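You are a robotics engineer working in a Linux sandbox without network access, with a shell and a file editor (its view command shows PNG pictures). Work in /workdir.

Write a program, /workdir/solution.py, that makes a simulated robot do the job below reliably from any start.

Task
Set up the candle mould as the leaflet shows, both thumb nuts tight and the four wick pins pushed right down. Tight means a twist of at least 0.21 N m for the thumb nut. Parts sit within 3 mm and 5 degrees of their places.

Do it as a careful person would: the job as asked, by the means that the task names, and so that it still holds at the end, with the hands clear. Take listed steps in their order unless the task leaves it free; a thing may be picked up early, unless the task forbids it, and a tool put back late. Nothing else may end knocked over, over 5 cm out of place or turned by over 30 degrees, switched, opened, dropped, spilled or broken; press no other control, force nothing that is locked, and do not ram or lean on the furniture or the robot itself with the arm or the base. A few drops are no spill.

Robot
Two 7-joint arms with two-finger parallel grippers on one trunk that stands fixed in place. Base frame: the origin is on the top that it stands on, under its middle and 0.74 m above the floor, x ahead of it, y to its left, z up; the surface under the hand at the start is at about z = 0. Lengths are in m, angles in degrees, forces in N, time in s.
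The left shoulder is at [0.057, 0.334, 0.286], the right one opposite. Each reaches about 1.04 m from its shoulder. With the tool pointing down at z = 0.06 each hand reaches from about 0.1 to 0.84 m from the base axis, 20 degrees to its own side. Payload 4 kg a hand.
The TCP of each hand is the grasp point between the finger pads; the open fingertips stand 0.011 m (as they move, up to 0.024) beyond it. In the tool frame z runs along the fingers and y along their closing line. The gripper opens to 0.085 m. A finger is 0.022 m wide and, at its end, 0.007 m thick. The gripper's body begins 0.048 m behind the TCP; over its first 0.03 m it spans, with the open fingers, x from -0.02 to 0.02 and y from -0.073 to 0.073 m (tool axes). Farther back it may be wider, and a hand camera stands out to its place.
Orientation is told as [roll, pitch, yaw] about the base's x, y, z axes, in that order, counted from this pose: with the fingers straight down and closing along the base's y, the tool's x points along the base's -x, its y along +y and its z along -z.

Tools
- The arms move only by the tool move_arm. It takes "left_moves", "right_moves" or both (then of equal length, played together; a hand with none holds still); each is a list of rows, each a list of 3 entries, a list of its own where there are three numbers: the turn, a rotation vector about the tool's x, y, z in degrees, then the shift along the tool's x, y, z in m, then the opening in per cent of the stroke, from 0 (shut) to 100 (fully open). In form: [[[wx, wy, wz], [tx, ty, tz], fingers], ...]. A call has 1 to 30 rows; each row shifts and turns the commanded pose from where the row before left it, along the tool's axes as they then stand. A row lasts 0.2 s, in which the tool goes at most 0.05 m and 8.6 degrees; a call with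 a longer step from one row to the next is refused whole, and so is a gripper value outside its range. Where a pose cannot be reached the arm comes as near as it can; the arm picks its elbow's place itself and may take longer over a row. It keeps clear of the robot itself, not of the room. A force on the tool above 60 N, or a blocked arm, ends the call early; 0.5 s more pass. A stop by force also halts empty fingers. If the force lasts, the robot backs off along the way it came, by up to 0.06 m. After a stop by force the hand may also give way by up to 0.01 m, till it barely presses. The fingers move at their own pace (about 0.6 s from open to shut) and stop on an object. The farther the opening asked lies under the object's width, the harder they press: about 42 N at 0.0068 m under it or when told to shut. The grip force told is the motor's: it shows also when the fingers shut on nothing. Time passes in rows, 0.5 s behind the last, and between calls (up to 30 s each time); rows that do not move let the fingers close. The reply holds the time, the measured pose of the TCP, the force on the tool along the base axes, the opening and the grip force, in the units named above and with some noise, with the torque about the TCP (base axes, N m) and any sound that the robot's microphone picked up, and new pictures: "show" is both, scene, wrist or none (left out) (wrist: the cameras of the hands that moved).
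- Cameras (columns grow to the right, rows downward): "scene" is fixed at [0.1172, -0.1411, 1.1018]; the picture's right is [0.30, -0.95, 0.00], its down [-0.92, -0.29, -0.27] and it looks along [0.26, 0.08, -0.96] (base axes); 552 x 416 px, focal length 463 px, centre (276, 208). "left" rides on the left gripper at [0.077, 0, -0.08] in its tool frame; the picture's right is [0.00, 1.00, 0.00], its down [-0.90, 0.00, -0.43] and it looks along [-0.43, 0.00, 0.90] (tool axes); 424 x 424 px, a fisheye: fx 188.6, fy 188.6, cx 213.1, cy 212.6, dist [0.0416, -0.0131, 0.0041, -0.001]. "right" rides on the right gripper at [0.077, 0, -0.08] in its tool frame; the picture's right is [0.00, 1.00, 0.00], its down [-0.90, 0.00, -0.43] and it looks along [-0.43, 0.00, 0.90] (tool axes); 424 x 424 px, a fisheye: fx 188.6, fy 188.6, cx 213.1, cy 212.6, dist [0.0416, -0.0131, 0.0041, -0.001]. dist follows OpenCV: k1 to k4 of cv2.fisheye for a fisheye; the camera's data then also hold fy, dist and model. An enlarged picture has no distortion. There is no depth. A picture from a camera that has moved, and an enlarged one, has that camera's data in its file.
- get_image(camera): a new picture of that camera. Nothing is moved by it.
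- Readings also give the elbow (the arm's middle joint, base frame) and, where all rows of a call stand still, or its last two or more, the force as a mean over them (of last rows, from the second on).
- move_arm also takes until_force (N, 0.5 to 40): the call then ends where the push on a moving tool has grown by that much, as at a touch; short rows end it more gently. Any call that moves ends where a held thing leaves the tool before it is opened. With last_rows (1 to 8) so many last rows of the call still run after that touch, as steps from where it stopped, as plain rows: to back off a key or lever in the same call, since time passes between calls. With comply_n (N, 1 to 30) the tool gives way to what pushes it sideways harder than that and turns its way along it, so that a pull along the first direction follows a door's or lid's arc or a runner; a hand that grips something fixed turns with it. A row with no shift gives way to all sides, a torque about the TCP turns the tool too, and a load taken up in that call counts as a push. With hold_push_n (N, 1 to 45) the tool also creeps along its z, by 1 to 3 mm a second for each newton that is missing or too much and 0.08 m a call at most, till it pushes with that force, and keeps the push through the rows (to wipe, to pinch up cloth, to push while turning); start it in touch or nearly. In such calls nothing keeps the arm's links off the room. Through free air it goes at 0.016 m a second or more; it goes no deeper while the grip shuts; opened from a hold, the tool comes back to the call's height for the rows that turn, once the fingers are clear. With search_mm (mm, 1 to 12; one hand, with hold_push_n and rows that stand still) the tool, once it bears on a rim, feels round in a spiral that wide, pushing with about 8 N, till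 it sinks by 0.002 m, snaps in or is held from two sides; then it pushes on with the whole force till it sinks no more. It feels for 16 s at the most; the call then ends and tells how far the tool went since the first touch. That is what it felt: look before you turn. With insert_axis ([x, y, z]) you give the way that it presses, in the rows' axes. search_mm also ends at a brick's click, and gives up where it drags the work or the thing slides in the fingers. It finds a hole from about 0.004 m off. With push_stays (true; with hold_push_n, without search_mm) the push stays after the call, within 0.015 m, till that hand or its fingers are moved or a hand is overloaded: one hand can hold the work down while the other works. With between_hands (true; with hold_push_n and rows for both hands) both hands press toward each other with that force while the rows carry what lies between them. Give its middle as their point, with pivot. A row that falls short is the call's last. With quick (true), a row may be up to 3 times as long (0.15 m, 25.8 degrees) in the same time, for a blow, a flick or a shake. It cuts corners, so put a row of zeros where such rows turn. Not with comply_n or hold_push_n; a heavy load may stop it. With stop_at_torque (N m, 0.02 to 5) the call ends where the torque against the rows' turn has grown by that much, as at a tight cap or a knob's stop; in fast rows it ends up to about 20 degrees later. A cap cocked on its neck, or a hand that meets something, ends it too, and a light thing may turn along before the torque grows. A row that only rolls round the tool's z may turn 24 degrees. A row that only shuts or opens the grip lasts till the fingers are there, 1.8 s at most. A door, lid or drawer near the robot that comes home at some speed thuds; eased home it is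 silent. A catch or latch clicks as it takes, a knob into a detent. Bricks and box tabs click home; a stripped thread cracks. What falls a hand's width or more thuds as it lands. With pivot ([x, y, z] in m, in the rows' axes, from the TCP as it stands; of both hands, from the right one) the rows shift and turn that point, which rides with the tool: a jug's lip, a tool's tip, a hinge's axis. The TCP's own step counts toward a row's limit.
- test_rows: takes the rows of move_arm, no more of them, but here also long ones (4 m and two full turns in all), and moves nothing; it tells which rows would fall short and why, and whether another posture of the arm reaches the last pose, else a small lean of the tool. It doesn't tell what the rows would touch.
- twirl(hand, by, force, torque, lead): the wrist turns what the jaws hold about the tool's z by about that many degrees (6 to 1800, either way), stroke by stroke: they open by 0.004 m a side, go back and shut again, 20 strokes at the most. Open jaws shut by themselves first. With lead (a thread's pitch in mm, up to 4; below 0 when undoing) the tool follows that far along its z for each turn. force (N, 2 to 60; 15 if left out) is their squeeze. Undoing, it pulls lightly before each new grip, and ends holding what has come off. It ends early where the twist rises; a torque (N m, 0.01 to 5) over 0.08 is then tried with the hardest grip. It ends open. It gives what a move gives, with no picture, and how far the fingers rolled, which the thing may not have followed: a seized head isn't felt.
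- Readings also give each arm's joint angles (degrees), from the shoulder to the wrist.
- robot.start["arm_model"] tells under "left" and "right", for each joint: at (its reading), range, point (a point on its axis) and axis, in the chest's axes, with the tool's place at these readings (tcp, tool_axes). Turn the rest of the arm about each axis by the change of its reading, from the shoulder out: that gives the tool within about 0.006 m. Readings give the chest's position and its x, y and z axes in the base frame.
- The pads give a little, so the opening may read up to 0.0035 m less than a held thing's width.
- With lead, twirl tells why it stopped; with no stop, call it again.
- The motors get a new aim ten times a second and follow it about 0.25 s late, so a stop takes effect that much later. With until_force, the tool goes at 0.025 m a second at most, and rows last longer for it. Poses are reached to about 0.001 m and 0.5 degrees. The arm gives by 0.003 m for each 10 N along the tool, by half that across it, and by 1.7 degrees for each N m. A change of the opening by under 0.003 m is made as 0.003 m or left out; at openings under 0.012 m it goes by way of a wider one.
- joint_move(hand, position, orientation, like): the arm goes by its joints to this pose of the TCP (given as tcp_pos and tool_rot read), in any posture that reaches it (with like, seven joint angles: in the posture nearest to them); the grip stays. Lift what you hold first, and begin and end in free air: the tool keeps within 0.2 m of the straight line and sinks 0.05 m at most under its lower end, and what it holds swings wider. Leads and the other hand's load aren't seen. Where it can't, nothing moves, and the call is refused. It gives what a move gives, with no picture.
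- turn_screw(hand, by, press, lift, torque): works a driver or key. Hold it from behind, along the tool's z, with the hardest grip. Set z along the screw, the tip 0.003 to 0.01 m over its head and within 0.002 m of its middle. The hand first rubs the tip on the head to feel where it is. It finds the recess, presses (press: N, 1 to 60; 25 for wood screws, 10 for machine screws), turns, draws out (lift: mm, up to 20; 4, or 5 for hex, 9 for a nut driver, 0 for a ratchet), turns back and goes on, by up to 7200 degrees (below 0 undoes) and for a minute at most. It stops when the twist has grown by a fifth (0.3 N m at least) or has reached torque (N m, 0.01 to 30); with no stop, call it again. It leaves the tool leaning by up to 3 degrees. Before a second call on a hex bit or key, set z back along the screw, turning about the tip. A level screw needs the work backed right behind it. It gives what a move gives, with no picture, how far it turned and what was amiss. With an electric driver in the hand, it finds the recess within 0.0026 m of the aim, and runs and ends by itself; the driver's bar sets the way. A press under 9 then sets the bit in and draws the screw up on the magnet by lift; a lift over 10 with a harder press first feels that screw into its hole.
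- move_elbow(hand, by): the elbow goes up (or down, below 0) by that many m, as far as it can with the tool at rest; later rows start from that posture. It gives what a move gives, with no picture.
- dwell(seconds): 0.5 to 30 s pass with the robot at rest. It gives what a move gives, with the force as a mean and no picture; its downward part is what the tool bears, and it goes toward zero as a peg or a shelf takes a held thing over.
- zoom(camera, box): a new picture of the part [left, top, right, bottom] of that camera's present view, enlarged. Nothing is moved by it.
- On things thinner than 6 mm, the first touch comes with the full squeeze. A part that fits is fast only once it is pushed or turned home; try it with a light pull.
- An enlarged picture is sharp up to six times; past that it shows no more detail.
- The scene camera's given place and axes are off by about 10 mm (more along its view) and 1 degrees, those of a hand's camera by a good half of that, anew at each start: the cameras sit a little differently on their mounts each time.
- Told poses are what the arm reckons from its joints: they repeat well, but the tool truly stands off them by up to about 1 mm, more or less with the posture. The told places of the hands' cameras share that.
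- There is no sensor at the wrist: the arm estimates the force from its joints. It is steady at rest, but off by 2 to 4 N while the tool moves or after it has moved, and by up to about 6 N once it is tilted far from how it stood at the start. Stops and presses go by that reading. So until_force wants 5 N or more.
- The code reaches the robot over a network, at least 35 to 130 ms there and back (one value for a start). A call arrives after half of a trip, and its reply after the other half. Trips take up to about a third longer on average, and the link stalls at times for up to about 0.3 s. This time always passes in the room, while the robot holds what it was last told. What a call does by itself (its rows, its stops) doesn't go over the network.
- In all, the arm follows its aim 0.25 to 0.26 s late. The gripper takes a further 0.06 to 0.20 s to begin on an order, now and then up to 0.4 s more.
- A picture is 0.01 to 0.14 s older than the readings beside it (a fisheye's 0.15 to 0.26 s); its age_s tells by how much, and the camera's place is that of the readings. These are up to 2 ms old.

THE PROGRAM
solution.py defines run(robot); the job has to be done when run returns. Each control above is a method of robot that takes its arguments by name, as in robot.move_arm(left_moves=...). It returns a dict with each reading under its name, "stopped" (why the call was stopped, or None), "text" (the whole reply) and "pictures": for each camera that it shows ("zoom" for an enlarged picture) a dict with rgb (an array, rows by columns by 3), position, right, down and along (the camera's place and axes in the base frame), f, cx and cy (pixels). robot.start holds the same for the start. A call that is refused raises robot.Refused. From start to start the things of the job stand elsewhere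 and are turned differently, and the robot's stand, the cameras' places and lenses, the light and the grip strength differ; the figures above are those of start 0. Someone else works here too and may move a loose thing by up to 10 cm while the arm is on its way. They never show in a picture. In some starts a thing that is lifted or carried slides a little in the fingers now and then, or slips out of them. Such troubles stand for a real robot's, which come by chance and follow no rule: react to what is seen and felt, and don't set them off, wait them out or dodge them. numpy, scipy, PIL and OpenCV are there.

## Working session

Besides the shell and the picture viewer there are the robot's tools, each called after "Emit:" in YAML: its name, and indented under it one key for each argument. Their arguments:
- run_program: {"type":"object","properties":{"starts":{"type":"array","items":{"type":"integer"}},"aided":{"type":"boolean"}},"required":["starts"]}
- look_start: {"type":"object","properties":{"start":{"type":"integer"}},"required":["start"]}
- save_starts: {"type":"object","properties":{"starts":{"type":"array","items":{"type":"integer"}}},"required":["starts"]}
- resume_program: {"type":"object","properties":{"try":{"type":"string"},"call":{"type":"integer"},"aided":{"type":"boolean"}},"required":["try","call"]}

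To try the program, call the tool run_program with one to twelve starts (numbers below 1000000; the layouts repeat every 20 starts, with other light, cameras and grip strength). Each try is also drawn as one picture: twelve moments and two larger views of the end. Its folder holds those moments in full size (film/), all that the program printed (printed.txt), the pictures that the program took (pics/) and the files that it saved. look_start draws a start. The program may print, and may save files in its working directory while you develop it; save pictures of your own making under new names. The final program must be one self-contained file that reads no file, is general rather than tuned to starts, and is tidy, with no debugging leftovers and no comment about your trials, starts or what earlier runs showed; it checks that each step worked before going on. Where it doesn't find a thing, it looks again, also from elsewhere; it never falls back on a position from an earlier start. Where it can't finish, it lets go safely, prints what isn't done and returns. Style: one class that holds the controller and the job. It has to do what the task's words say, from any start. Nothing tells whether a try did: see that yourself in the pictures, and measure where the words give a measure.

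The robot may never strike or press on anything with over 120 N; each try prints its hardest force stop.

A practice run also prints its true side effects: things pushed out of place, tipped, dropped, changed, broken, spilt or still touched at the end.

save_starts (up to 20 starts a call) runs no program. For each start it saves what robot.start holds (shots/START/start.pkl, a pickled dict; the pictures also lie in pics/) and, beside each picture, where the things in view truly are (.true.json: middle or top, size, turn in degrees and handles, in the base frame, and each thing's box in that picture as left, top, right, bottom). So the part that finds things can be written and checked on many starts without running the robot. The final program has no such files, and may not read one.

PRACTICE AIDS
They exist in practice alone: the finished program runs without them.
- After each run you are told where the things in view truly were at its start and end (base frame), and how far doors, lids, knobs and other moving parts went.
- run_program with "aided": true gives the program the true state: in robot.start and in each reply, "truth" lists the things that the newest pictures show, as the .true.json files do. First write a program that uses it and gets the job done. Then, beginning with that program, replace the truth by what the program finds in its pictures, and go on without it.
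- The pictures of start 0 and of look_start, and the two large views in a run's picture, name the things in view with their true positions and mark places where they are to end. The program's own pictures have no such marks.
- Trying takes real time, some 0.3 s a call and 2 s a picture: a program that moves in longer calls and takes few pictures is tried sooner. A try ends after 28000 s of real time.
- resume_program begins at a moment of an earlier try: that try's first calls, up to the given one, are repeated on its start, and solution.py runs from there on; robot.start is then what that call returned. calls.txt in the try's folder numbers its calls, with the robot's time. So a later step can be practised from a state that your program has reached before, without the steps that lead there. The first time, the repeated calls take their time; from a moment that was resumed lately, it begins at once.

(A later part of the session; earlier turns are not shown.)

```bash
cd /workdir && cat src/b2_survey.py
```

```text
# -------------------------------------------------------------- the survey

# What marks a part from above: a colour, the height at which it shows, the size of the patch that
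# has it (length and width, or inner and outer radius) and the height of its foot, all in mm; then
# the patch's full contrast with its border.
LOOKS = {
    'base': Bag(colour='dark', height=20, face=(320, 85), foot=0, full=0.3),
    'plate': Bag(colour='blue', height=20, face=(305, 54), foot=7, full=0.14),
    'bar': Bag(colour='yellow', height=20, face=(305, 20), foot=9, full=0.14),
    'pin': Bag(colour='dark', height=154, face=(0, 6), foot=6, full=0.45),
    'tube': Bag(colour='dark', height=90, face=(0, 15), foot=0, full=0.9),
    'plug': Bag(colour='red', height=18, face=(0, 19), foot=0, full=0.18),
    'nut': Bag(colour='yellow', height=15, face=(0, 14), foot=0, full=0.14),
    'spacer': Bag(colour='light', height=20, face=(5, 10), foot=0, full=0.4),
}
LEAST_TINTS = {'plug': 0.12, 'spacer': 0.13, 'nut': 0.1, 'pin': 0.56}
MAP_POINTS = np.dstack([*(np.indices(MAP_SIZE) * MAP_STEP + MAP_CORNER[:, None, None]), np.zeros(MAP_SIZE)])
BALL = unit(np.delete(np.indices((3, 3, 3)).reshape(3, -1).T - 1.0, 13, axis=0))


def fill_outline(mask, pixels):
    cv2.fillConvexPoly(mask, cv2.convexHull(np.rint(pixels).astype(np.int32)), 1)


def map_pixels(view):
    """Where each cell of the map lies in the picture."""
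    return cv2.resize(np.float32(project(view, MAP_POINTS[2::5, 2::5])), MAP_SIZE[::-1])


def around(pose, radius):
    """The cells of the map within radius (m) of the pose."""
    return np.hypot(MAP_POINTS[..., 0] - pose[0, 3], MAP_POINTS[..., 1] - pose[1, 3]) < radius


def tints(rgb):
    """How much of each colour the pixels have; they are given as shares of the table's colour."""
    red, green, blue = np.moveaxis(rgb, -1, 0)
    total = red + green + blue + 0.1
    light = np.log(total / 3)
    return dict(red=(red - 2 * green + blue) / total, yellow=(green - blue) / total,
                blue=(blue - red) / total, light=light, dark=-light)


def make_chart(whole, tiles, limbs):
    """All that the camera sees from one place past its hand and the limbs, laid out on the map."""
    hidden = np.zeros(whole.rgb.shape[:2], np.uint8)
    for box in whole.boxes:
        fill_outline(hidden, project(whole, corners(Bag(bounds=box), whole.tool)))
    for centre in limbs:
        if apply(inv(whole.pose), centre)[2] > 0.06:
            fill_outline(hidden, project(whole, centre + BALL * 0.05))
    pixels = map_pixels(whole)
    seen = (sample(cv2.dilate(hidden, np.ones((7, 7))), pixels) == 0) \
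        & (norm(pixels - whole.centre, axis=2) < 0.98 * whole.centre.min())
    rgb = sample(np.float32(whole.rgb), pixels)
    rgb /= np.median(rgb[seen & around(whole.pose, 0.4)], axis=0)
    for tile in sorted(tiles, key=lambda tile: tile.f):
        pixels = map_pixels(tile)
        inside = seen & ((pixels > 1) & (pixels < len(tile.rgb) - 2)).all(2)
        if inside.any():
            patch = sample(np.float32(tile.rgb), pixels[inside])
            rgb[inside] = patch * np.median(rgb[inside] / (patch + 1), axis=0)
    return Bag(eye=whole.pose[:3, 3], whole=whole, tiles=tiles, seen=seen.astype(np.uint8), colours=tints(rgb))


def raised(chart, image, height):
    """A chart's image as it falls on the level plane at this height (m)."""
    scale = 1 - height / chart.eye[2]
    row, column = (chart.eye[:2] - MAP_CORNER) / MAP_STEP * (1 - scale)
    return cv2.warpAffine(image, np.array([[scale, 0, column], [0, scale, row]]), MAP_SIZE[::-1])


def on_chart(chart, points):
    """Column and row at which the chart shows each point."""
    drop = chart.eye[2] / np.maximum(chart.eye[2] - points[..., 2:], 0.05)
    return ((chart.eye + (points - chart.eye) * drop)[..., 1::-1] - MAP_CORNER[::-1]) / MAP_STEP


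def past_outlines(chart, outlines):
    """Where the chart shows something other than the outlined bodies."""
    known = np.zeros(MAP_SIZE, np.uint8)
    for points in outlines:
        fill_outline(known, on_chart(chart, points))
    return (cv2.dilate(known, np.ones((7, 7))) == 0) & (cv2.erode(chart.seen, np.ones((7, 7))) > 0)


def coloured(chart):
    return np.max([cv2.blur(chart.colours[colour], (3, 3)) for colour in ('red', 'yellow', 'blue')], axis=0) > 0.07


def round_candidates(charts, kind):
    """The places that best show the part's patch of colour, in two charts if possible."""
    look = LOOKS[kind]
    (inner, outer), height = look.face, look.height * MM
    x, y = (np.indices((23, 23)) - 11) * MAP_STEP / MM
    radius, sector = np.hypot(x, y), np.arctan2(y, x) // (np.pi / 2) % 4
    masks = [(radius >= inner) & (radius <= outer)] + [radius < inner - 1] * (inner > 0)
    masks += [(radius >= outer + 2) & (radius <= outer + 6) & (sector == k) for k in range(4)]
    scores = []
    for chart in charts:
        image = raised(chart, chart.colours[look.colour].clip(-1, 1), height)
        face, *rest = (cv2.filter2D(image, -1, np.float32(mask / mask.sum())) for mask in masks)
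        contrast = face - (np.max(rest, axis=0) + np.mean(rest, axis=0)) / 2
        seen = cv2.erode(raised(chart, chart.seen, height), np.ones((outer + 7,) * 2))
        scores.append(cv2.dilate(contrast.clip(0) * seen, np.ones((3, 3))))
    second, best = np.sort(scores, axis=0)[-2:]
    score, found = cv2.blur(0.3 * best + 0.7 * second, (3, 3)), []
    while len(found) < 12 and score.max() > look.full / 4:
        cell = np.unravel_index(score.argmax(), MAP_SIZE)
        found.append(Bag(kind=kind, pose=shift(*MAP_POINTS[cell][:2], height), contrast=score[cell]))
        cv2.circle(score, (int(cell[1]), int(cell[0])), outer + 3, 0, -1)
    return found


def long_candidates(charts, kind):
    """The places and turns that best show the part's strip of colour."""
    look, height, step, side = LOOKS[kind], LOOKS[kind].height * MM, 4 * MM, 480
    seen = [raised(chart, chart.seen, height) for chart in charts]
    images = [raised(chart, chart.colours[look.colour], height) for chart in charts]
    count = np.sum(seen, axis=0)
    image = (np.multiply(images, seen).sum(0) / np.maximum(count, 1)).clip(0, 3 * look.full) * (count > 1)
    image = cv2.blur(np.float32(np.dstack([image, count < 2])), (3, 3))
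    length, width = (int(size * MM / step) // 2 for size in look.face)
    found = []
    for yaw in range(0, 180, 2):
        grid = shift(x=0.3) @ spin(yaw) @ shift(-side * step / 2, -side * step / 2)
        to_map = np.column_stack([grid[:2, :2] * step, grid[:2, 3] - MAP_CORNER]) / MAP_STEP
        turned, unseen = cv2.split(cv2.warpAffine(image, to_map[::-1], (side, side), borderValue=(0, 1),
                                                  flags=cv2.INTER_LINEAR | cv2.WARP_INVERSE_MAP))
        doubtful = turned + unseen * (1 if kind == 'base' else look.full)
        flank, end = cv2.blur(doubtful, (2 * length + 1, 3)), cv2.blur(doubtful, (7, 2 * width + 1))
        border = [np.roll(flank, way * (width + 2), 0) for way in (-1, 1)]
        border += [np.roll(end, way * (length + 4), 1) for way in (-1, 1)]
        score = (cv2.blur(turned, (2 * length + 1, 2 * width + 1))
                 - (np.max(border, axis=0) + np.mean(border, axis=0)) / 2)
        score[cv2.blur(unseen, (2 * length + 1, 2 * width + 1), borderType=cv2.BORDER_REPLICATE) > 0.1] = 0
        y, x = np.unravel_index(score.argmax(), score.shape)
        found.append(Bag(kind=kind, pose=grid @ shift(x * step, y * step), contrast=score[y, x]))
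    found.sort(key=lambda thing: -thing.contrast)
    return [thing for k, thing in enumerate(found) if thing.contrast > look.full / 3
            and all(apart(thing.pose, other.pose) > 0.08 for other in found[:k])][:3]


def group(kind):
    """The shapes that make up a thing, in its own frame."""
    rods = [(SHAPES['rod'], shift(x * MM, 0, 0.02)) for x in RODS] * (kind == 'base')
    return [(SHAPES[kind], np.eye(4))] + rods


def hub(thing):
    """A level frame at the middle of where the thing is gripped."""
    middle = PIN_HEAD if thing.kind == 'pin' else SHAPES[thing.kind].size[2] / 2 * MM
    return shift(*apply(thing.pose, (0, 0, middle)))


def bodies(things):
    return [(form, thing.pose @ place) for thing in things for form, place in group(thing.kind)]


def underside(kind, pose):
    """Height of the part's lowest point."""
    form = SHAPES[kind]
    if form.lathe is None:
        return corners(form, pose)[:, 2].min()
    return pose[2, 3] + (form.lathe @ (pose[2, 2], -np.sin(lean(pose) * DEG))).min() * MM


def above_table(kind, pose):
    """The part's pose, lifted if it reaches into the table."""
    return shift(z=max(0, -underside(kind, pose))) @ pose


def confirm(charts, thing, parts, screens):
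    """Fits a candidate's edges in the nearest charts; sets its pose and the evidence for it."""
    look, long = LOOKS[thing.kind], SHAPES[thing.kind].lathe is None
    thing.pose = at_height(thing.pose, look.foot * MM)
    spots = apply(at_height(thing.pose, look.height * MM), np.outer((0, -0.1, 0.1) if long else (0,), (1, 0, 0)))
    sigmas = {'plate': (8, 8, 6, 8, 2, 5), 'bar': (8, 8, 6, 0.3, 1, 5),
              'base': (8, 8, 0.3, 0.002, 0.002, 5)}.get(thing.kind, (5, 5, 0.3, 0.1, 0.1, 0.01))
    fits = []
    for chart in sorted(charts, key=lambda chart: norm(chart.eye - spots[0])):
        tiles = [tile for tile in chart.tiles if in_sight(tile, spots).any()]
        shown = raised(chart, chart.seen, look.height * MM)[tuple(map_cells(spots).T)].any()
        if tiles and shown and len(fits) < 3:
            tiles.sort(key=lambda tile: abs(project(tile, spots) - len(tile.rgb) / 2).max())
            found = thing
            for spans in ((28, 14, 0, 0, 0, 10), (5, 4, 0, 0, 0, 1.5)) if long else ((6, 6, 0, 0, 0, 0),):
                found = measure(tiles[:3 if long else 1], parts, found.pose, sigmas, spans, screens)
            fits.append(found)
    fits = sorted([found for found in fits if found.count >= 8], key=lambda found: -found.match)[:2]
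    fits = [found for found in fits if apart(found.pose, fits[0].pose) < 0.007]
    if fits:
        pose = frame(fits[0].pose[:3, :3], np.mean([found.pose[:3, 3] for found in fits], axis=0))
        thing.pose = above_table(thing.kind, pose)
    thing.match = np.mean([found.match for found in fits]) if fits else 0.0 if long or thing.kind == 'pin' else 0.5
    thing.evidence = min(1, thing.contrast / look.full) + thing.match
    return thing


def overlaps(thing, other):
    """Tells whether the thing's middle lies within the other one's outline."""
    place = apply(inv(other.pose), thing.pose[:3, 3])[:2] / MM
    return bool((abs(place) < SHAPES[other.kind].size[:2] / 2 + (16 if thing.kind == other.kind == 'pin' else 4)).all())


def in_rack(pin, pins):
    """Tells whether another pin stands beside this one at the rack's pitch."""
    return any(abs(apart(pin.pose, other.pose) - 0.039) < 0.006 for other in pins)


def find_things(charts, kind, count, known=()):
    """Up to count things of this kind that stand or lie as they are laid out, apart from the known ones."""
    finder = long_candidates if SHAPES[kind].lathe is None else round_candidates
    candidates = [confirm(charts, thing, group(kind), bodies(known)) for thing in finder(charts, kind)
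                  if not any(overlaps(thing, other) for other in known)]
    found = []
    for thing in candidates:
        thing.askew = False
        if kind == 'pin' and not in_rack(thing, [other for other in [*candidates, *known] if other.kind == kind]):
            thing.evidence -= 0.5
    for thing in sorted(candidates, key=lambda thing: -thing.evidence):
        if thing.evidence > (1.7 if kind == 'nut' else 1.2) and not any(overlaps(thing, other) for other in found):
            found.append(thing)
    return found[:count]


def tipped(kind, slopes, step):
    """Poses of a turned part that touches the table, tipped by the slopes, at turns of step degrees."""
    poses = [spin(yaw, slope) for slope in slopes
             for yaw in range(0, 180 if kind in REVERSIBLE and slope == 90 else 360, step)]
    return [shift(z=-underside(kind, pose)) @ pose for pose in poses]


def lying_poses(kind, step):
    return tipped(kind, {'plug': (90, 112), 'pin': (87.8,)}.get(kind, (90,)), step)


def resting_poses(kind, step):
    """The poses in which a turned part stays on the bare table."""
    return [np.eye(4)] * (kind != 'pin') + [upside_down(kind)] * (kind in ('plug', 'nut')) + lying_poses(kind, step)


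def is_racked(thing):
    return thing.kind == 'pin' and not thing.askew and lean(thing.pose) < 20


def leeway(thing):
    """By how much a turned part's height (mm), its two tilts and its turn may differ from what is known."""
    tilt = 8 if thing.askew else 2 if is_racked(thing) else 0.1
    return 5 if thing.askew else 0.3, tilt, tilt, 0.01 + 8 * np.sin(lean(thing.pose) * DEG)


def has_colour(view, thing):
    """Tells whether the view shows the part's colour where the part should be."""
    look, centre = LOOKS[thing.kind], hub(thing)[:3, 3]
    rgb = sample(view.rgb, project(view, centre + BALL * 0.6 * look.face[1] * MM)) / (np.median(view.rgb, (0, 1)) + 1)
    return np.median(tints(rgb)[look.colour]) > LEAST_TINTS.get(thing.kind, -np.inf)


def identify(view, kind, place, floor, screens):
    """The part that the view shows near this place, or None; something may bear it up to the floor's height."""
    def refine(pose, askew, *searches):
        thing = Bag(kind=kind, pose=pose, askew=askew)
        found, sigmas = Bag(pose=hub(thing)), (9, 9, *leeway(thing))
        part = inv(found.pose) @ pose
        for spans in searches:
            found = measure([view], [(SHAPES[kind], part)], found.pose, sigmas, spans and (*spans, sigmas[5]), screens)
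        thing.pose, thing.count = found.pose @ part, found.count
        # A rack hides a pin's foot.
        thing.match = (found.match + 0.15 * is_racked(thing)) * has_colour(view, thing)
        return thing

    def start(rest, height):
        return shift(*(place[:2] - hub(Bag(kind=kind, pose=rest))[:2, 3]), height) @ rest

    rests = [shift(z=LOOKS[kind].foot * MM)] if kind == 'pin' else resting_poses(kind, 15)
    fits = [refine(start(rest, 0), False, (28, 28, 0, 0, 0), None) for rest in rests if floor < 0.01]
    if kind != 'pin' and not any(found.match > 0.75 and found.count > 40 for found in fits):
        rests += tipped(kind, (25, 55, 150), 45) * (kind in ('plug', 'nut'))
        rough = [refine(start(rest, floor), True, (28, 28, 0, 0, 0)) for rest in rests]
        rough.sort(key=lambda found: -found.count * found.match)
        fits += [refine(found.pose, True, (3, 3, 10, 12, 12), None, None) for found in rough[:6]]
    fits = [found for found in fits if found.match > 0.6 and found.count > 25 and underside(kind, found.pose) > -0.004]
    return max(fits, key=lambda found: found.count * (1.6 - 0.6 / found.match) * (1 - 0.15 * found.askew), default=None)


def settle(views, thing, screens):
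    """Refits a part that is all but at rest on the table as being so, since heights are the least sure."""
    def likeness(rest):
        cosine = rest.pose[:3, 2] @ thing.pose[:3, 2]
        return abs(cosine) if thing.kind in REVERSIBLE else cosine

    rest = max((Bag(kind=thing.kind, pose=pose, askew=False) for pose in resting_poses(thing.kind, 2)), key=likeness)
    if likeness(rest) > np.cos(9 * DEG) and abs(hub(thing) - hub(rest))[2, 3] < 0.008:
        part, turning = inv(hub(rest)) @ rest.pose, leeway(rest)[3]
        found = measure(views, [(SHAPES[thing.kind], part)], at_height(hub(thing), hub(rest)[2, 3]),
                        (9, 9, *leeway(rest)), (8, 8, 0, 0, 0, turning / 2), screens)
        thing.pose, thing.askew = found.pose @ part, False


def triangulate(views, thing, screens):
    """Refits a roughly known part in the first view, then in all; tells whether they bear it out."""
    form, centre = SHAPES[thing.kind], hub(thing)[:3, 3]
    for count, spans in ((1, (24, 24, 0, 0, 0, 8)), (3, (2, 2, 36, 0, 24, 0)), (3, (3, 3, 8, 0, 8, 2)), (3, None)):
        ray = unit(centre - views[0].pose[:3, 3])
        side = unit(np.cross(ray, thing.pose[:3, 2]))
        pivot = frame(np.column_stack([np.cross(side, ray), side, ray]), centre)
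        part = inv(pivot) @ thing.pose
        sigmas = (9, 9, 9, 8, 8, 8) if count > 1 else (9, 9, 0.3, 0.1, 0.1, 8)
        pivot = measure(views[:count], [(form, part)], pivot, sigmas, spans, screens).pose
        thing.pose, centre = pivot @ part, pivot[:3, 3]
    fits = [measure([view], [(form, part)], pivot, (2, 2, 2, 1, 1, 1), (2, 2, 0, 0, 0, 0), screens) for view in views]
    agree = sum(found.match > 0.45 and found.count > 25 and has_colour(view, thing) for view, found in zip(views, fits))
    settle(views, thing, screens)
    sunk, thing.pose = underside(thing.kind, thing.pose) < -0.006, above_table(thing.kind, thing.pose)
    return agree > 1 and not sunk


def fit_roll(views, thing, screens):
    """Refits a long part whichever of its sides it lies or leans on, and then which face is its top."""
    form, middle = SHAPES[thing.kind], shift(z=SHAPES[thing.kind].size[2] / 2 * MM)

    def refit(pivot, roll, *searches):
        part, found = spin(0, 0, roll) @ inv(middle), Bag(pose=pivot)
        for spans in searches:
            found = measure(views, [(form, part)], found.pose, (9, 9, 9, 10, 1, 3), spans, screens)
        return Bag(pose=found.pose @ part, score=found.count * found.match ** 3)

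    level = at_height(hub(thing), 0.012) @ spin(heading(thing.pose))
    fits = [refit(level, roll, (0, 14, 10, 0, 0, 2), (14, 2, 2, 10, 0, 0)) for roll in range(0, 180, 30)]
    fits = [refit(max(fits, key=lambda found: found.score).pose @ middle, roll, (12, 0, 0, 0, 0, 0)) for roll in (0, 180)]
    thing.pose = above_table(thing.kind, max(fits, key=lambda found: found.score).pose)


def topside(thing):
    """A long thing's pose or, if it has rolled over, that of one lying level with its top."""
    form = SHAPES[thing.kind]
    level = at_height(hub(thing), corners(form, thing.pose)[:, 2].max() - form.size[2] * MM)
    return thing.pose if lean(thing.pose) < 25 else level @ spin(heading(thing.pose))


def blob_places(charts, kind, blobs):
    """For each blob of a part's size, the place in it that most looks like a fallen part of this kind."""
    seen = np.array([raised(chart, chart.seen, 0.012) for chart in charts])
    colour = sum(raised(chart, chart.colours[LOOKS[kind].colour], 0.012) * mask for chart, mask in zip(charts, seen))
    colour = cv2.blur(np.float32(colour / np.maximum(seen.sum(0), 1)), (7, 7))
    count, labels, sizes, _ = cv2.connectedComponentsWithStats(np.uint8(blobs))
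    masks = (labels == k for k in range(1, count) if 40 < sizes[k, cv2.CC_STAT_AREA] < 3000)
    return [shift(*(MAP_POINTS[mask].mean(0) if kind == 'tube' else MAP_POINTS[mask][colour[mask].argmax()]))
            for mask in masks]


def thin_lines(charts, outlines):
    """The ends of thin grey lines that the charts agree on, and how well they do."""
    masks = []
    for chart in charts:
        grey = past_outlines(chart, outlines) & (cv2.dilate(np.uint8(coloured(chart)), np.ones((5, 5))) == 0)
        light = np.float32(chart.colours['light'])
        masks.append(np.uint8(grey & (abs(light - cv2.medianBlur(light, 5)) > 0.035)))
    fields = [cv2.GaussianBlur(np.float32(mask), (0, 0), 1) for mask in masks]
    heights = np.array(list(product(np.arange(0.002, 0.18, 0.005), repeat=2)))[..., None]
    for chart, mask in zip(charts, masks):
        strokes = cv2.HoughLinesP(mask, 1, DEG, 20, None, 24, 3)
        for stroke in () if strokes is None else strokes.reshape(-1, 2, 2):
            ends = MAP_POINTS[stroke[:, 1], stroke[:, 0]]
            ends = ends + (chart.eye - ends) * heights / chart.eye[2]
            points = np.linspace(ends[:, 0], ends[:, 1], 24)
            shown = [sample(field, on_chart(other, points)).mean(0) for other, field in zip(charts, fields)]
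            support = (np.sum(shown, axis=0) - np.max(shown, axis=0)) * (norm(ends[:, 0] - ends[:, 1], axis=1) < 0.15)
            if support.max() > 0.15:
                yield *ends[support.argmax()], support.max()


def fallen_pins(charts, outlines):
    """Poses of the heads of what may be pins: thin lines with a dark end, the likeliest first."""
    darks, found = [np.float32(chart.colours['dark'].clip(0, 1)) for chart in charts], []
    for one, other, support in thin_lines(charts, outlines):
        for foot, way in ((one, unit(other - one)), (other, unit(one - other))):
            path = foot + np.outer(np.arange(norm(other - one) - 0.015, 0.165, 0.002), way)
            shown = [sample(dark, on_chart(chart, path)) for chart, dark in zip(charts, darks)]
            darkness = np.mean(np.minimum(np.array(shown)[:, :-5], np.array(shown)[:, 5:]), axis=0)
            pose = shift(*path[darkness.argmax() + 2]) @ spin(np.arctan2(way[1], way[0]) / DEG, np.arccos(way[2]) / DEG)
            if darkness.max() > 0.25 and pose[2, 3] > -0.01:
                found.append((support * darkness.max(), pose))
    poses = [pose for _, pose in sorted(found, key=lambda pair: -pair[0])]
    return [pose for k, pose in enumerate(poses) if all(apart(pose, other) > 0.012 for other in poses[:k])]


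LEAFLET = shape(lines=[((0, -211, 0), (0, 211, 0)), ((145, -211, 268), (145, 211, 268))]
                + [((0, y, 0), (145, y, 268)) for y in (-211, 211)])
WALL = shape(lines=[((0, -900, 0), (0, 700, 0))])


def find_furniture(charts, pins):
    """The lower edges of the leaflet, which stands beside the pin rack, and of the wall behind it."""
    places = np.array([pin.pose[:2, 3] for pin in pins])
    across = np.linalg.svd(places - places.mean(0))[2][1]
    across *= np.sign(across[0])
    leaflet = shift(*places.mean(0)) @ spin(np.arctan2(across[1], across[0]) / DEG) @ shift(0.09, 0.3)
    views = [chart.whole for chart in charts]
    fits = [Bag(pose=leaflet @ shift(y=side)) for side in (-0.1, 0, 0.1)]
    for spans in ((70, 70, 0, 0, 0, 10), (20, 20, 0, 0, 0, 2)):
        fits = [measure(views, [(LEAFLET, np.eye(4))], found.pose, (30, 30, 0.1, 0.01, 0.01, 3), spans) for found in fits]
    leaflet = max(fits, key=lambda found: found.match).pose
    wall = leaflet @ shift(x=0.21)
    for spans in ((60, 0, 0, 0, 0, 8), (14, 0, 0, 0, 0, 1)):
        wall = measure(views, [(WALL, np.eye(4))], wall, (30, 0.1, 0.1, 0.01, 0.01, 3), spans).pose
    return leaflet, wall


def clutter_heights(charts, outlines):
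    """Heights of everything that all charts show as not being bare table, but for the outlined bodies;
    and where some chart does show bare table."""
    masks = []
    for chart in charts:
        open_view, light = past_outlines(chart, outlines), cv2.blur(chart.colours['light'], (3, 3))
        busy = coloured(chart) | (cv2.morphologyEx(light, cv2.MORPH_GRADIENT, np.ones((3, 3))) > 0.14)
        busy = cv2.morphologyEx(np.uint8(busy & open_view), cv2.MORPH_CLOSE, np.ones((13, 13)))
        busy = cv2.dilate(busy, np.ones((4, 4)))
        masks.append(np.uint8(busy + 64 * (open_view & (busy == 0))))
    heights, standing, bare = np.zeros(MAP_SIZE, np.float32), None, None
    for height in np.arange(0.004, 0.29, 0.008):
        votes = np.array([raised(chart, mask, height) for chart, mask in zip(charts, masks)])
        if standing is None:
            ground = np.uint8((votes.max(0) == 1) & (votes.sum(0) > 1))
            standing, bare = cv2.morphologyEx(ground, cv2.MORPH_OPEN, np.ones((7, 7))) > 0, votes.max(0) > 1
        standing &= cv2.dilate(np.uint8(votes.max(0) == 1), np.ones((5, 5))) > 0
        heights[standing] = height + 0.004
    return heights, bare
```

```bash
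cd /workdir && cat dev/tail.py; echo ------; cat dev/x_slip.py; echo -----; cat dev/mock.py; echo ----; cat /tmp/t.py; echo ----; cat /tmp/t2.py
```

```text
# ---- development only
import pickle, time, traceback, sys, os
_count=[0]; _t0=time.time(); SAVE=True
_logf=[]
def log(*a):
    if not _logf: _logf.append(open('log.txt','w'))
    print(*a,file=_logf[0],flush=True)
np.set_printoptions(precision=1,suppress=True,linewidth=200)
def P(p): return f"{p[:3,3]*1000}{twist(p)/DEG}"
_truth={}
def _note(r):
    T=r.get('truth')
    if T is not None:
        _truth['last']=T
        for t in T:
            if 'nut' in t['name'] and not _truth.get('nut'): _truth['nut']=1; log('NUT',t)
def _logcall(control,kw,r):
    a=kw.get('hand') or ('left' if 'left_moves' in kw else 'right' if 'right_moves' in kw else None)
    if a:
        extra=[l for l in r['text'].split('\n') if not l.startswith(('left','right','chest','time_s','stopped','truth','stops so'))]
        opts=' '.join(f'{k[:5]}={v}' for k,v in kw.items() if k not in('left_moves','right_moves','hand','position','orientation','like'))
        log(f"      #{_count[0]} t{r['time_s']:.0f} {control[:5]} {a[0]} {opts} {np.array(r[a+'_tcp_pos'])*1000} {np.array(r[a+'_tool_rot'])} F{np.array(r[a+'_force'])} T{np.round(np.array(r[a+'_wrist_torque'])*100).astype(int)} w{r[a+'_width']*1000:.1f} g{r[a+'_gripper_force']:.0f}",(r['stopped'] or '').replace('the force on the tool changed by as much as was asked','TOUCH').split('; the commanded')[0][:130],*[e[:400] for e in extra])
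class _Spy:
    def __init__(s,r): s._r=r
    def __getattr__(s,k):
        f=getattr(s._r,k)
        if k in('start','Refused'): return f
        def g(**kw):
            if time.time()-_t0>MAXREAL[0]: raise SystemExit('real time is up')
            try: r=f(**kw)
            except Exception as e: log('      REFUSED',k,str(e)[:300]); raise
            _count[0]+=1; _note(r); _logcall(k,kw,r)
            if k in('zoom','get_image'):
                for p in r['pictures'].values(): _truth['pic']=p
            return r
        return g
MAXREAL=[9000]
_view=MouldSetter.view
def _v(self,*a,**k):
    v=_view(self,*a,**k); v.n=_count[0]; v.pic=_truth['pic']; return v
MouldSetter.view=_v
_chart=MouldSetter.chart; _mc=make_chart; _raw=[]
def make_chart(whole,tiles,limbs):
    _raw.append(([dict(pic=v.pic,pose=v.pose,tool=v.tool,boxes=v.boxes,dist=v.dist) for v in [whole]+tiles],limbs))
    if SAVE: pickle.dump(_raw[-1],open(f'chart{_count[0]:04d}.pkl','wb'))
    _raw.clear(); return _mc(whole,tiles,limbs)
_measure=measure; _quiet=[0]
def _pack(views): return [dict(pic=v.pic,pose=v.pose,tool=v.tool,boxes=v.boxes,dist=v.dist) for v in views]
def _kind(f): return [k for k in SHAPES if SHAPES[k] is f][0]
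def _draw(views,parts,screens,name):
    ims=[]
    for v in views:
        im=((v.rgb[:,:,::-1]/255.)**.7*255).astype(np.uint8).copy()
        s=parts and sight(v,parts,parts[0][1],screens)
        if s and len(s.points):
            uv,n,_=edge_pixels(s,np.eye(4)); off,w=find_edges(v,uv,n,2.)
            for u,o,ww in zip(uv,off,w): cv2.circle(im,tuple(int(a) for a in u*16),8,(0,255,0) if ww>0 and abs(o)<1.3 else (0,0,255),-1,cv2.LINE_AA,4)
        ims.append(im)
    cv2.imwrite(name,np.hstack(ims))
def measure(views,parts,pivot,sigmas,spans=None,screens=()):
    r=_measure(views,parts,pivot,sigmas,spans,screens)
    if not _quiet[0]:
        who=sys._getframe(1).f_code.co_name.replace('<genexpr>','locate_base')
        log(f"    fit {who} {_kind(parts[0][0])} #{views[0].n} {P(inv(pivot)@r.pose)} m{r.match:.2f} n{r.count}")
        if SAVE and _truth.get('drawn')!=views[0].n:
            _truth['drawn']=views[0].n
            _draw(views,[(f,r.pose@p) for f,p in parts],screens,f'f{views[0].n:04d}.jpg')
            if r.match<.7 or who=='inspect': pickle.dump((_pack(views),[(_kind(f),p) for f,p in parts],pivot,r.pose,[(_kind(f),p) for f,p in screens]),open(f'f{views[0].n:04d}.pkl','wb'))
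    return r
_identify=identify
def identify(view,kind,place,floor,screens):
    views=[view]
    _quiet[0]+=1; t=time.process_time()
    try: b=_identify(view,kind,place,floor,screens)
    finally: _quiet[0]-=1
    log(f'    identify {kind} #{views[0].n} at {place*1000} floor {floor*1000:.0f} cpu {time.process_time()-t:.0f}',b and f'{hub(b)[:3,3]*1000} lean {lean(b.pose):.0f} askew {b.askew} m{b.match:.2f} n{b.count}')
    _draw(views,b and [(SHAPES[kind],b.pose)],screens,f'i{views[0].n:04d}.jpg')
    pickle.dump((_pack(views),kind,place,[(_kind(f),p) for f,p in screens],_truth.get('last'),floor),open(f'i{views[0].n:04d}.pkl','wb'))
    return b
_tri=triangulate
def triangulate(views,thing,screens):
    p0=thing.pose.copy(); _truth['drawn']=views[0].n; ok=_tri(views,thing,screens)
    log(f'    triangulate {thing.kind} #{views[0].n} {ok} {hub(thing)[:3,3]*1000} lean {lean(thing.pose):.0f}')
    _draw(views,[(SHAPES[thing.kind],thing.pose)],screens,f't{views[0].n:04d}.jpg')
    pickle.dump((_pack(views),thing.kind,p0,[(_kind(f),p) for f,p in screens],_truth.get('last')),open(f't{views[0].n:04d}.pkl','wb')); return ok
_ps=pin_swing
def pin_swing(views,head):
    r=_ps(views,head); view=views[-1]; log(f'    pin_swing #{view.n} {r:.1f} singles',*[round(float(_ps([v],head)),1) for v in views]); pickle.dump((_pack(views),head),open(f'p{view.n:04d}.pkl','wb')); head=view.tool@head
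    im=view.rgb[:,:,::-1].copy(); cv2.circle(im,tuple(int(x) for x in project(view,apply(head@spin(0,r),(0,0,-PIN_HEAD)))),6,(0,0,255),1); cv2.imwrite(f'p{view.n:04d}.jpg',im)
    return r
def _wrap(name,show=None,quiet=False):
    f=getattr(MouldSetter,name)
    def g(self,*a,**k):
        t=time.process_time(); _quiet[0]+=quiet
        try: r=f(self,*a,**k)
        except Exception as e:
            log(f'!! {name}: {type(e).__name__} {e}' if type(e) is RuntimeError else traceback.format_exc()); raise
        finally: _quiet[0]-=quiet
        if show:
            try: log(f'  {name} {time.process_time()-t:.0f}s',show(self,r,*a))
            except Exception: log(traceback.format_exc())
        return r
    setattr(MouldSetter,name,g)
def _state(s):
    d={k:v for k,v in s.__dict__.items() if k not in('robot','now','arms','failed')}
    d.update(clutter=s.clutter.astype(np.float16),arms=[(a.mount,a.parked,a.opening,a.held) for a in s.arms],now={k:v for k,v in s.now.items() if k not in('pictures','truth')})
    pickle.dump(d,open(f'state{_count[0]:04d}.pkl','wb'))
def _plan(p): return f"{p.arm.name} DRAG {p.thing.kind} cost {p.cost} {P(p.pick.tool)} by {p.slide[:3,3]*1000}" if p and p.hold is None else p and f"{p.arm.name} cost {p.cost:.1f} pick {p.pick.cost:.1f} put {p.put.cost:.1f} w{p.hold.width} tilt {p.tilt} {p.thing.kind} at {p.thing.pose[:3,3]*1000} lean {lean(p.thing.pose):.0f}"+(f" SPOT {p.spot[:2,3]*1000} lean {lean(p.spot):.0f}" if p.spot is not None else '')
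def _things(s): return ' '.join(f"{t.kind[:3]}{hub(t)[:2,3]*1000}{getattr(t,'evidence',0):.2f}"+'*'*t.askew for t in s.loose)
_wrap('take_stock',lambda s,r,c:f"{len(c)} charts base {s.base is not None and P(s.base)} "+_things(s))
_wrap('first_look',lambda s,r:P(s.bench))
_wrap('calibrate',lambda s,r,a:f'{r} {P(a.mount)}')
_wrap('choose',lambda s,r,*a:_plan(r))
for _n in ('fetch','aim','press','tighten','take','go_over','set_down','survey','locate_base','persist','travel','withdraw'): _wrap(_n)
_wrap('seek',lambda s,r,k,near:f'{k} {near[:3,3]*1000} missing {k!="base" and s.missing(k)}')
_wrap('suspects',lambda s,r,c,k,a:f'{k} {a} '+' '.join(str(np.rint(p[:3,3]*1000).astype(int))+f'{lean(p):.0f}' for p in r[:10]))
_wrap('look_ahead',lambda s,r:''); _wrap('plan_drag',lambda s,r,t:_plan(r)); _wrap('check_hold')
_wrap('twirl',lambda s,r,a,*b:f'{b} {r}')
_wrap('inspect',lambda s,r,a,k,seat:f'{k} {r is not None and P(inv(s.base@seat)@r)}')
_wrap('lower',lambda s,r,a,goal,d:a.held.kind+P(inv(goal)@s.tool(a)@a.held.in_hand))
_wrap('line_up',lambda s,r,a,goal,d:f'{a.held.kind} {s.offsets(a,goal).ravel()}')
_wrap('engage',lambda s,r,a,seat:f'{a.held.kind} nudge {P(inv(s.base@seat)@r)} at {s.offsets(a,r).ravel()}')
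_wrap('find_base',lambda s,r,c:f'{r} {s.base is not None and P(s.base)}')
_wrap('install',lambda s,r,k,x:(_state(s),f'=========== {k} {x} done at call {_count[0]}, t {s.now["time_s"]:.0f}, real {time.time()-_t0:.0f} cpu {time.process_time():.0f}')[1])
def _hush(f):
    def g(*a,**k):
        _quiet[0]+=1
        try: return f(*a,**k)
        finally: _quiet[0]-=1
    return g
confirm=_hush(confirm); find_furniture=_hush(find_furniture)
import ctypes,gc
def _trim(): gc.collect(); ctypes.CDLL('libc.so.6').malloc_trim(0)
_sv=MouldSetter.survey
def _survey(s,*a):
    r=_sv(s,*a); _state(s); _trim(); return r
MouldSetter.survey=_survey
_sk=MouldSetter.seek; MAXSEEK=[14]
def _seek(s,*a):
    _truth['sk']=_truth.get('sk',0)+1; _state(s); log('  SEEK',a[0],a[1][:3,3]*1000)
    if _truth['sk']>MAXSEEK[0]: raise SystemExit('too many seeks')
    try: return _sk(s,*a)
    finally: _trim()
MouldSetter.seek=_seek
def restore(robot,f):
    s=MouldSetter.__new__(MouldSetter); d=pickle.load(open(f,'rb')); st=pickle.load(open(os.path.dirname(f)+'/start.pkl','rb'))
    class R: start=st
    s.__init__(R); s.robot=_Spy(robot); d.pop('now'); s.now.update(robot.start)
    for a,x in zip(s.arms,d.pop('arms')): a.mount,a.parked,a.opening,a.held=x
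    s.__dict__.update(d); s.clutter=s.clutter.astype(np.float32); _count[0]=int(f[-8:-4]); pickle.dump(st,open('start.pkl','wb')); return s
def job(s): s.work()
def run(robot):
    pickle.dump({k:v for k,v in robot.start.items()},open('start.pkl','wb'))
    s=MouldSetter(_Spy(robot))
    try: job(s)
    except BaseException: log(traceback.format_exc()); print(traceback.format_exc()[-400:])
    import resource
    print('built',len(s.built),'MB',resource.getrusage(resource.RUSAGE_SELF).ru_maxrss//1024); _state(s)
------
# forced slips at random moments, no nut twirling
START=int(os.getcwd().split('start')[-1]); MAXREAL[0]=3000; TRIES=7; MAXSEEK[0]=16
_rng=np.random.default_rng(START); _S=[]; _due=[None]; _n={}
def _some(p,n): return (int(_rng.integers(1,n+1)),)*int(_rng.random()<p)
DROPS={'plug':_some(.2,4),'tube':_some(.4,4),'plate':(1,)*(START%2),'spacer':_some(.6,2),'bar':(1,2),'nut':(1,int(_rng.integers(3,6))),'pin':_some(.4,4)}
_ci=MouldSetter.close_in
def _close_in(s,plan):
    _ci(s,plan); k=plan.thing.kind; _n[k]=_n.get(k,0)+1
    _due[0]=s.now['time_s']+_rng.uniform(1.5,15) if _n[k] in DROPS[k] else None
MouldSetter.close_in=_close_in
def _tr(r,k):
    x=[r.get_image(camera=c) for c in ('scene',)]
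    log('TRUTH',[(t['name'][-5:],np.round(np.array(t.get('centre'))*1000).tolist(),t.get('yaw'),t.get('tilt')) for y in x for t in y.get('truth',[]) if k in t['name'] or t.get('tilt',0) and t.get('tilt',0)>10])
    cv2.imwrite(f'drop{_count[0]:04d}_{k}.jpg',x[0]['pictures']['scene']['rgb'][:,:,::-1])
class _Slip(_Spy):
    def __getattr__(p,k):
        g=_Spy.__getattr__(p,k)
        if k not in('move_arm','joint_move'): return g
        def h(**kw):
            s=_S[0]; a=s.busy_arm(); raw=_Spy(p._r)
            if not a or _due[0] is None or (kw.get('hand')!=a.name and a.name+'_moves' not in kw): return g(**kw)
            key=a.name+'_moves'; wide=min(100,(a.held.width+12)/.85)
            dur=3.5 if k=='joint_move' else len(kw[key])*.2
            f=max(0,(_due[0]-s.now['time_s'])/dur)
            if f>=1: return g(**kw)
            _due[0]=None
            if k=='joint_move':
                j0=s.joints(a); j1=np.radians(kw['like']); j=j0+(j1-j0)*f; pose=s.forward(a,j)[0]
                try: s.now.update(raw.joint_move(hand=a.name,position=pose[:3,3].tolist(),orientation=Rotation.from_matrix((pose@DOWN)[:3,:3]).as_euler('xyz',degrees=True).tolist(),like=np.degrees(j).tolist()))
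                except p._r.Refused: pass
                d=(s.forward(a,j+(j1-j0)*.06)[0]-pose)[:3,3]*(1,1,0); way=s.tool(a)[:3,:3].T@d*min(1,.018/(norm(d)+1e-9))
                rows=[[[0,0,0],way.tolist(),0 if i<1 else wide] for i in range(4)]
            else:
                n=int(f*len(kw[key])); rows=[r[:2]+[r[2] if i<n else wide] for i,r in enumerate(kw[key][:n+3])]
            raw.move_arm(**{key:rows}); raw.move_arm(**{key:[[[0,0,0],[0,0,0],wide]]}); r=raw.dwell(seconds=2)
            s.now.update(r); a.opening=wide*.85
            log('DROPPED',a.held.kind,s.tool(a)[:3,3]*1000,'to seat',round(apart(s.tool(a),a.plan.put.tool)*1000)); _tr(raw,a.held.kind)
            return dict(r,stopped='the held thing left the tool')
        return h
def _tighten(s,arm,seat): pass
MouldSetter.tighten=_tighten
MouldSetter.twirl=lambda s,arm,by,torque=0:s.fingers(arm,42)
def job(s):
    _S.append(s); s.robot=_Slip(s.robot._r); time.sleep(200*(START%3==0)); log('DROPS',DROPS)
    s.survey()
    for kind,place in STEPS:
        if (kind,place)==('tube',CELLS[0]):
            with suppress(Trouble): s.persist(s.look_ahead)
        try: s.persist(s.install,kind,place)
        except Trouble as t:
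            print('FAILED',kind,t); log('FAILED',kind,t)
            if kind not in('nut','pin') or s.busy_arm(): break
            s.built.append((kind,place)); s.placed=None; s.lost=[]
-----
# kinematic mock: exercises the job's code paths (no vision). python dev/mock.py run seed p_fail
exec(open('/workdir/dev/t20.py').read().split("if __name__")[0])
import copy,collections
run,seed,PF=sys.argv[1],int(sys.argv[2]),float(sys.argv[3]); rng=np.random.default_rng(seed)
s=cached(run); s.__dict__.setdefault("rests",[]); world=copy.deepcopy(s.loose); cnt=collections.Counter()
class Robot:
    class Refused(Exception): pass
    def set(r,a,pose,joints=None):
        r.pose[a.name]=pose; j=joints if joints is not None else s.posture(a,pose)
        out={a.name+'_tcp_pos':pose[:3,3].tolist(),a.name+'_tool_rot':Rotation.from_matrix((pose@DOWN)[:3,:3]).as_euler('xyz',degrees=True).tolist(),'stopped':None,'text':''}
        if j is not None: out[a.name+'_joint angles']=np.degrees(j).tolist()
        return out
    def slip(r,a,out):
        if a.held and rng.random()<PF/3:
            t=a.held; out['stopped']='the held thing left the tool'; out[a.name+'_width']=0.
            rests=lying_poses(t.kind,37)[:6]+[np.eye(4)]*3+[upside_down(t.kind)]*3*(t.kind in('plug','nut')) if t.kind not in LONG else [spin(80)]
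            if t.kind=='pin': rests=rests[:6]
            spots=s.open_spots(t.kind,[rests[rng.integers(len(rests))]],(s.tool(a),),()); p=spots[rng.integers(4)]
            print('SLIP',t.kind,p[:2,3]*1000,lean(p)); fallen.append(Bag(kind=t.kind,pose=p,askew=False))
        return out
    def move_arm(r,**k):
        a=s.arms['right_moves' in k]; pose=s.tool(a); rows=k[a.name+'_moves']; assert 0<len(rows)<=30
        for w,t,f in rows:
            assert norm(w)<8.6 and norm(t)<=.05 and 0<=f<=100,(w,t,f); pose=pose@frame(turn(np.radians(w)),t)
        if s.placed and a.held and 'until_force' in k and rng.random()<PF*2: pose=shift(z=.008)@pose
        if 'hold_push_n' in k: pose=at_height(pose,.197)
        out=r.set(a,pose); w=f*.85
        if f==0: w=a.held.width if a.held else sys._getframe(4).f_locals['hold'].width if sys._getframe(4).f_code.co_name=='close_in' else 0
        out[a.name+'_width']=w*MM; return out
    def joint_move(r,hand,position,orientation,like):
        if rng.random()<PF/3: raise r.Refused('x')
        a=s.arms[hand=='right']; ro,p,y=orientation
        return r.slip(a,r.set(a,shift(*position)@spin(y,p,ro)@DOWN,np.radians(like)))
    def dwell(r,seconds): return dict(stopped=None)
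    def twirl(r,hand,by,**k):
        r.n=getattr(r,'n',0)+1
        return {'stopped':None,'text':'rose to the torque asked for'*(r.n%4!=1),'fingers rolled':3 if r.n%4==0 else 300,hand+'_width':.044}
fallen=[]; R=Robot(); R.pose={}; s.robot=R
for a in s.arms: s.now.update(R.set(a,s.home(a)))
def measure(views,parts,pivot,sigmas,spans=None,screens=()):
    who=sys._getframe(1).f_code.co_name; cnt[who]+=1; assert len(sigmas)==6
    if who=='inspect' and parts[0][0] is SHAPES['nut']: pivot=shift(z=-.006)@pivot
    return Bag(pose=pivot,match=.1 if rng.random()<PF/3 else .9,count=200)
def view(a,box=None):
    assert box is None or (min(box)>=0 and max(box)<=424),box
    return Bag(pose=s.tool(a)@a.mount,tool=s.tool(a))
def pin_swing(view,head): return rng.normal()*1.0
s.view=view
s.chart=lambda a: Bag(whole=Bag(tool=s.tool(a)),seen=True); past_outlines=lambda c,o: True
def identify(view,kind,place,floor,screens):
    cnt['identify']+=1
    for t in list(fallen):
        if t.kind==kind and norm(hub(t)[:2,3]-place[:2])<.03: fallen.remove(t); t.askew=rng.random()<.3; return t
_tr=triangulate
def has_colour(v,t): return True
def triangulate(views,thing,screens):
    _tr(views,thing,screens); [fallen.remove(t) for t in list(fallen) if t.kind==thing.kind]; return True
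def find_things(charts,kind,count,known=()):
    out=[t for t in fallen if t.kind==kind]; [fallen.remove(t) for t in out]; return out
def suspects(charts,kind,anywhere):
    if not [t for t in fallen if t.kind==kind]:
        print('  re-add',kind); fallen.append(copy.deepcopy(next(t for t in world if t.kind==kind and all(apart(t.pose,u.pose)>.01 for u in s.loose))))
    return [t.pose@shift(z=PIN_HEAD) if kind=='pin' and lean(t.pose)>5 else hub(t) for t in fallen if t.kind==kind]
fm=s.find_missing
def find_missing(charts,kind): suspects(charts,kind,0); fm(charts,kind)
s.suspects=suspects; s.find_missing=find_missing; s.find_base=lambda c:True; s.survey=lambda:None
import traceback
ch=s.choose
def choose(*a):
    t=time.process_time(); p=ch(*a); print(tag(p),f'lean {lean(p.thing.pose):.0f}'*(lean(p.thing.pose)>5),f'[{time.process_time()-t:.0f}s]'*(time.process_time()-t>10),end='',flush=True); return p
s.choose=choose
for n in ('install','seek','look_ahead'):
    def g(*a,f=getattr(s,n)):
        try: return f(*a)
        except Trouble as e: print('\n!!',a[:2],e); raise
        except Exception: traceback.print_exc(); raise
    setattr(s,n,g)
s.work(); print('\nbuilt',len(s.built),dict(cnt))
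----
exec(open('/workdir/dev/live.py').read())
def pl(p): return p and (f"{p.arm.name} DRAG cost {p.cost:.1f} {P(p.pick.tool)} by {p.slide[:3,3]*1000}" if p.hold is None else f"{p.arm.name} cost {p.cost:.1f} pick {p.pick.cost:.1f} put {p.put.cost:.1f} w{p.hold.width} tilt {p.tilt} toollean {lean(p.pick.tool@DOWN):.0f}/{lean(p.put.tool@DOWN):.0f}"+(f" SPOT {p.spot[:3,3]*1000} lean {lean(p.spot):.0f}" if p.spot is not None else ''))
for run,n,cases in (('029_start280',-3,[((436,-43,10),-89),((426,144,10),-85),((420,260,10),-85)]),('029_start281',None,[((514,-48,10),-90)]),('029_start281',211,[((514,-48,10),-90)]),('029_start287',None,[])):
    fs=sorted(glob.glob(f'runs/{run}/state*.pkl'))
    if n and n<0: n=int(fs[n][-8:-4])
    elif n: n=min((int(f[-8:-4]) for f in fs),key=lambda k:abs(k-n-2))
    for c,yaw in cases:
      for roll in (90,-90,38,-60,180):
        s=load_state(run,n); s.loose=[t for t in s.loose if t.kind!='bar']; s.beyond_reach=[]
        for a in s.arms: a.held=None
        t=Bag(kind='bar',askew=False,pose=above_table('bar',shift(*np.array(c)*MM*(1,1,.5))@spin(yaw,0,roll)@shift(z=-.005))); s.loose.append(t); t0=time.process_time()
        try: r=pl(s.choose([t],s.base@seat_pose('bar',0)))
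        except Trouble as e: r=e
        print(run[-3:],len(s.built),c,roll,r,f'{time.process_time()-t0:.0f}s',flush=True)
----
exec(open('/workdir/dev/live.py').read())
s=load_state('029_start281',656); s.loose=[t for t in s.loose if t.kind!='bar']; s.beyond_reach=[]
print('leaflet',P(s.leaflet),'base',P(s.base))
t=Bag(kind='bar',askew=False,pose=above_table('bar',shift(.514,-.048,.005)@spin(-90,0,90)@shift(z=-.005))); s.loose.append(t)
kind,(along,across,hold),ladders='bar',DRAGS['bar'],s.ladders([t]); top=topside(t)
picks=[(x,y,tilt,pick) for x,y,tilt in product(*map(both_ways,(along,across,hold.tilts))) for pick in s.reaches('pin',top@shift(x*MM,y*MM),grasp_pose(hold,tilt),hold,ladders,(0,))]
print(len(picks),sorted({p[:3] for p in picks}))
heights=np.maximum(ladders[0][-1][0],ladders[1][-2][0]); cores,part_cores=widen(heights,-6),widen(ladders[0][-1][0],-8)-0.006
outline=body_points(SHAPES[kind],t.pose)+(0,0,.003); flat=shift(*top[:2,3])@spin(heading(top))
for veer in (0,180,-15,15,165,195):
    r=[]
    for length in np.arange(.08,.41,.04):
        way=(flat@spin(veer))[:3,0]; path=[shift(*way*part) for part in np.arange(0,length+MM,.01)]; front=outline[outline@way>(outline@way).max()-.04]
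        with s.leaving_out([t]): r.append(''.join('01'[int(b)] for b in (all(is_clear(cores,apply(st,front)) for st in path),all(is_clear(part_cores,apply(st,outline)) for st in path),s.can_pick(Bag(kind=kind,pose=path[-3]@t.pose),14))))
    print(veer,r)
cv2.imwrite('v/a.png',cv2.resize(map_pic(s,.2,.75,-.5,.5),None,fx=2,fy=2))
```

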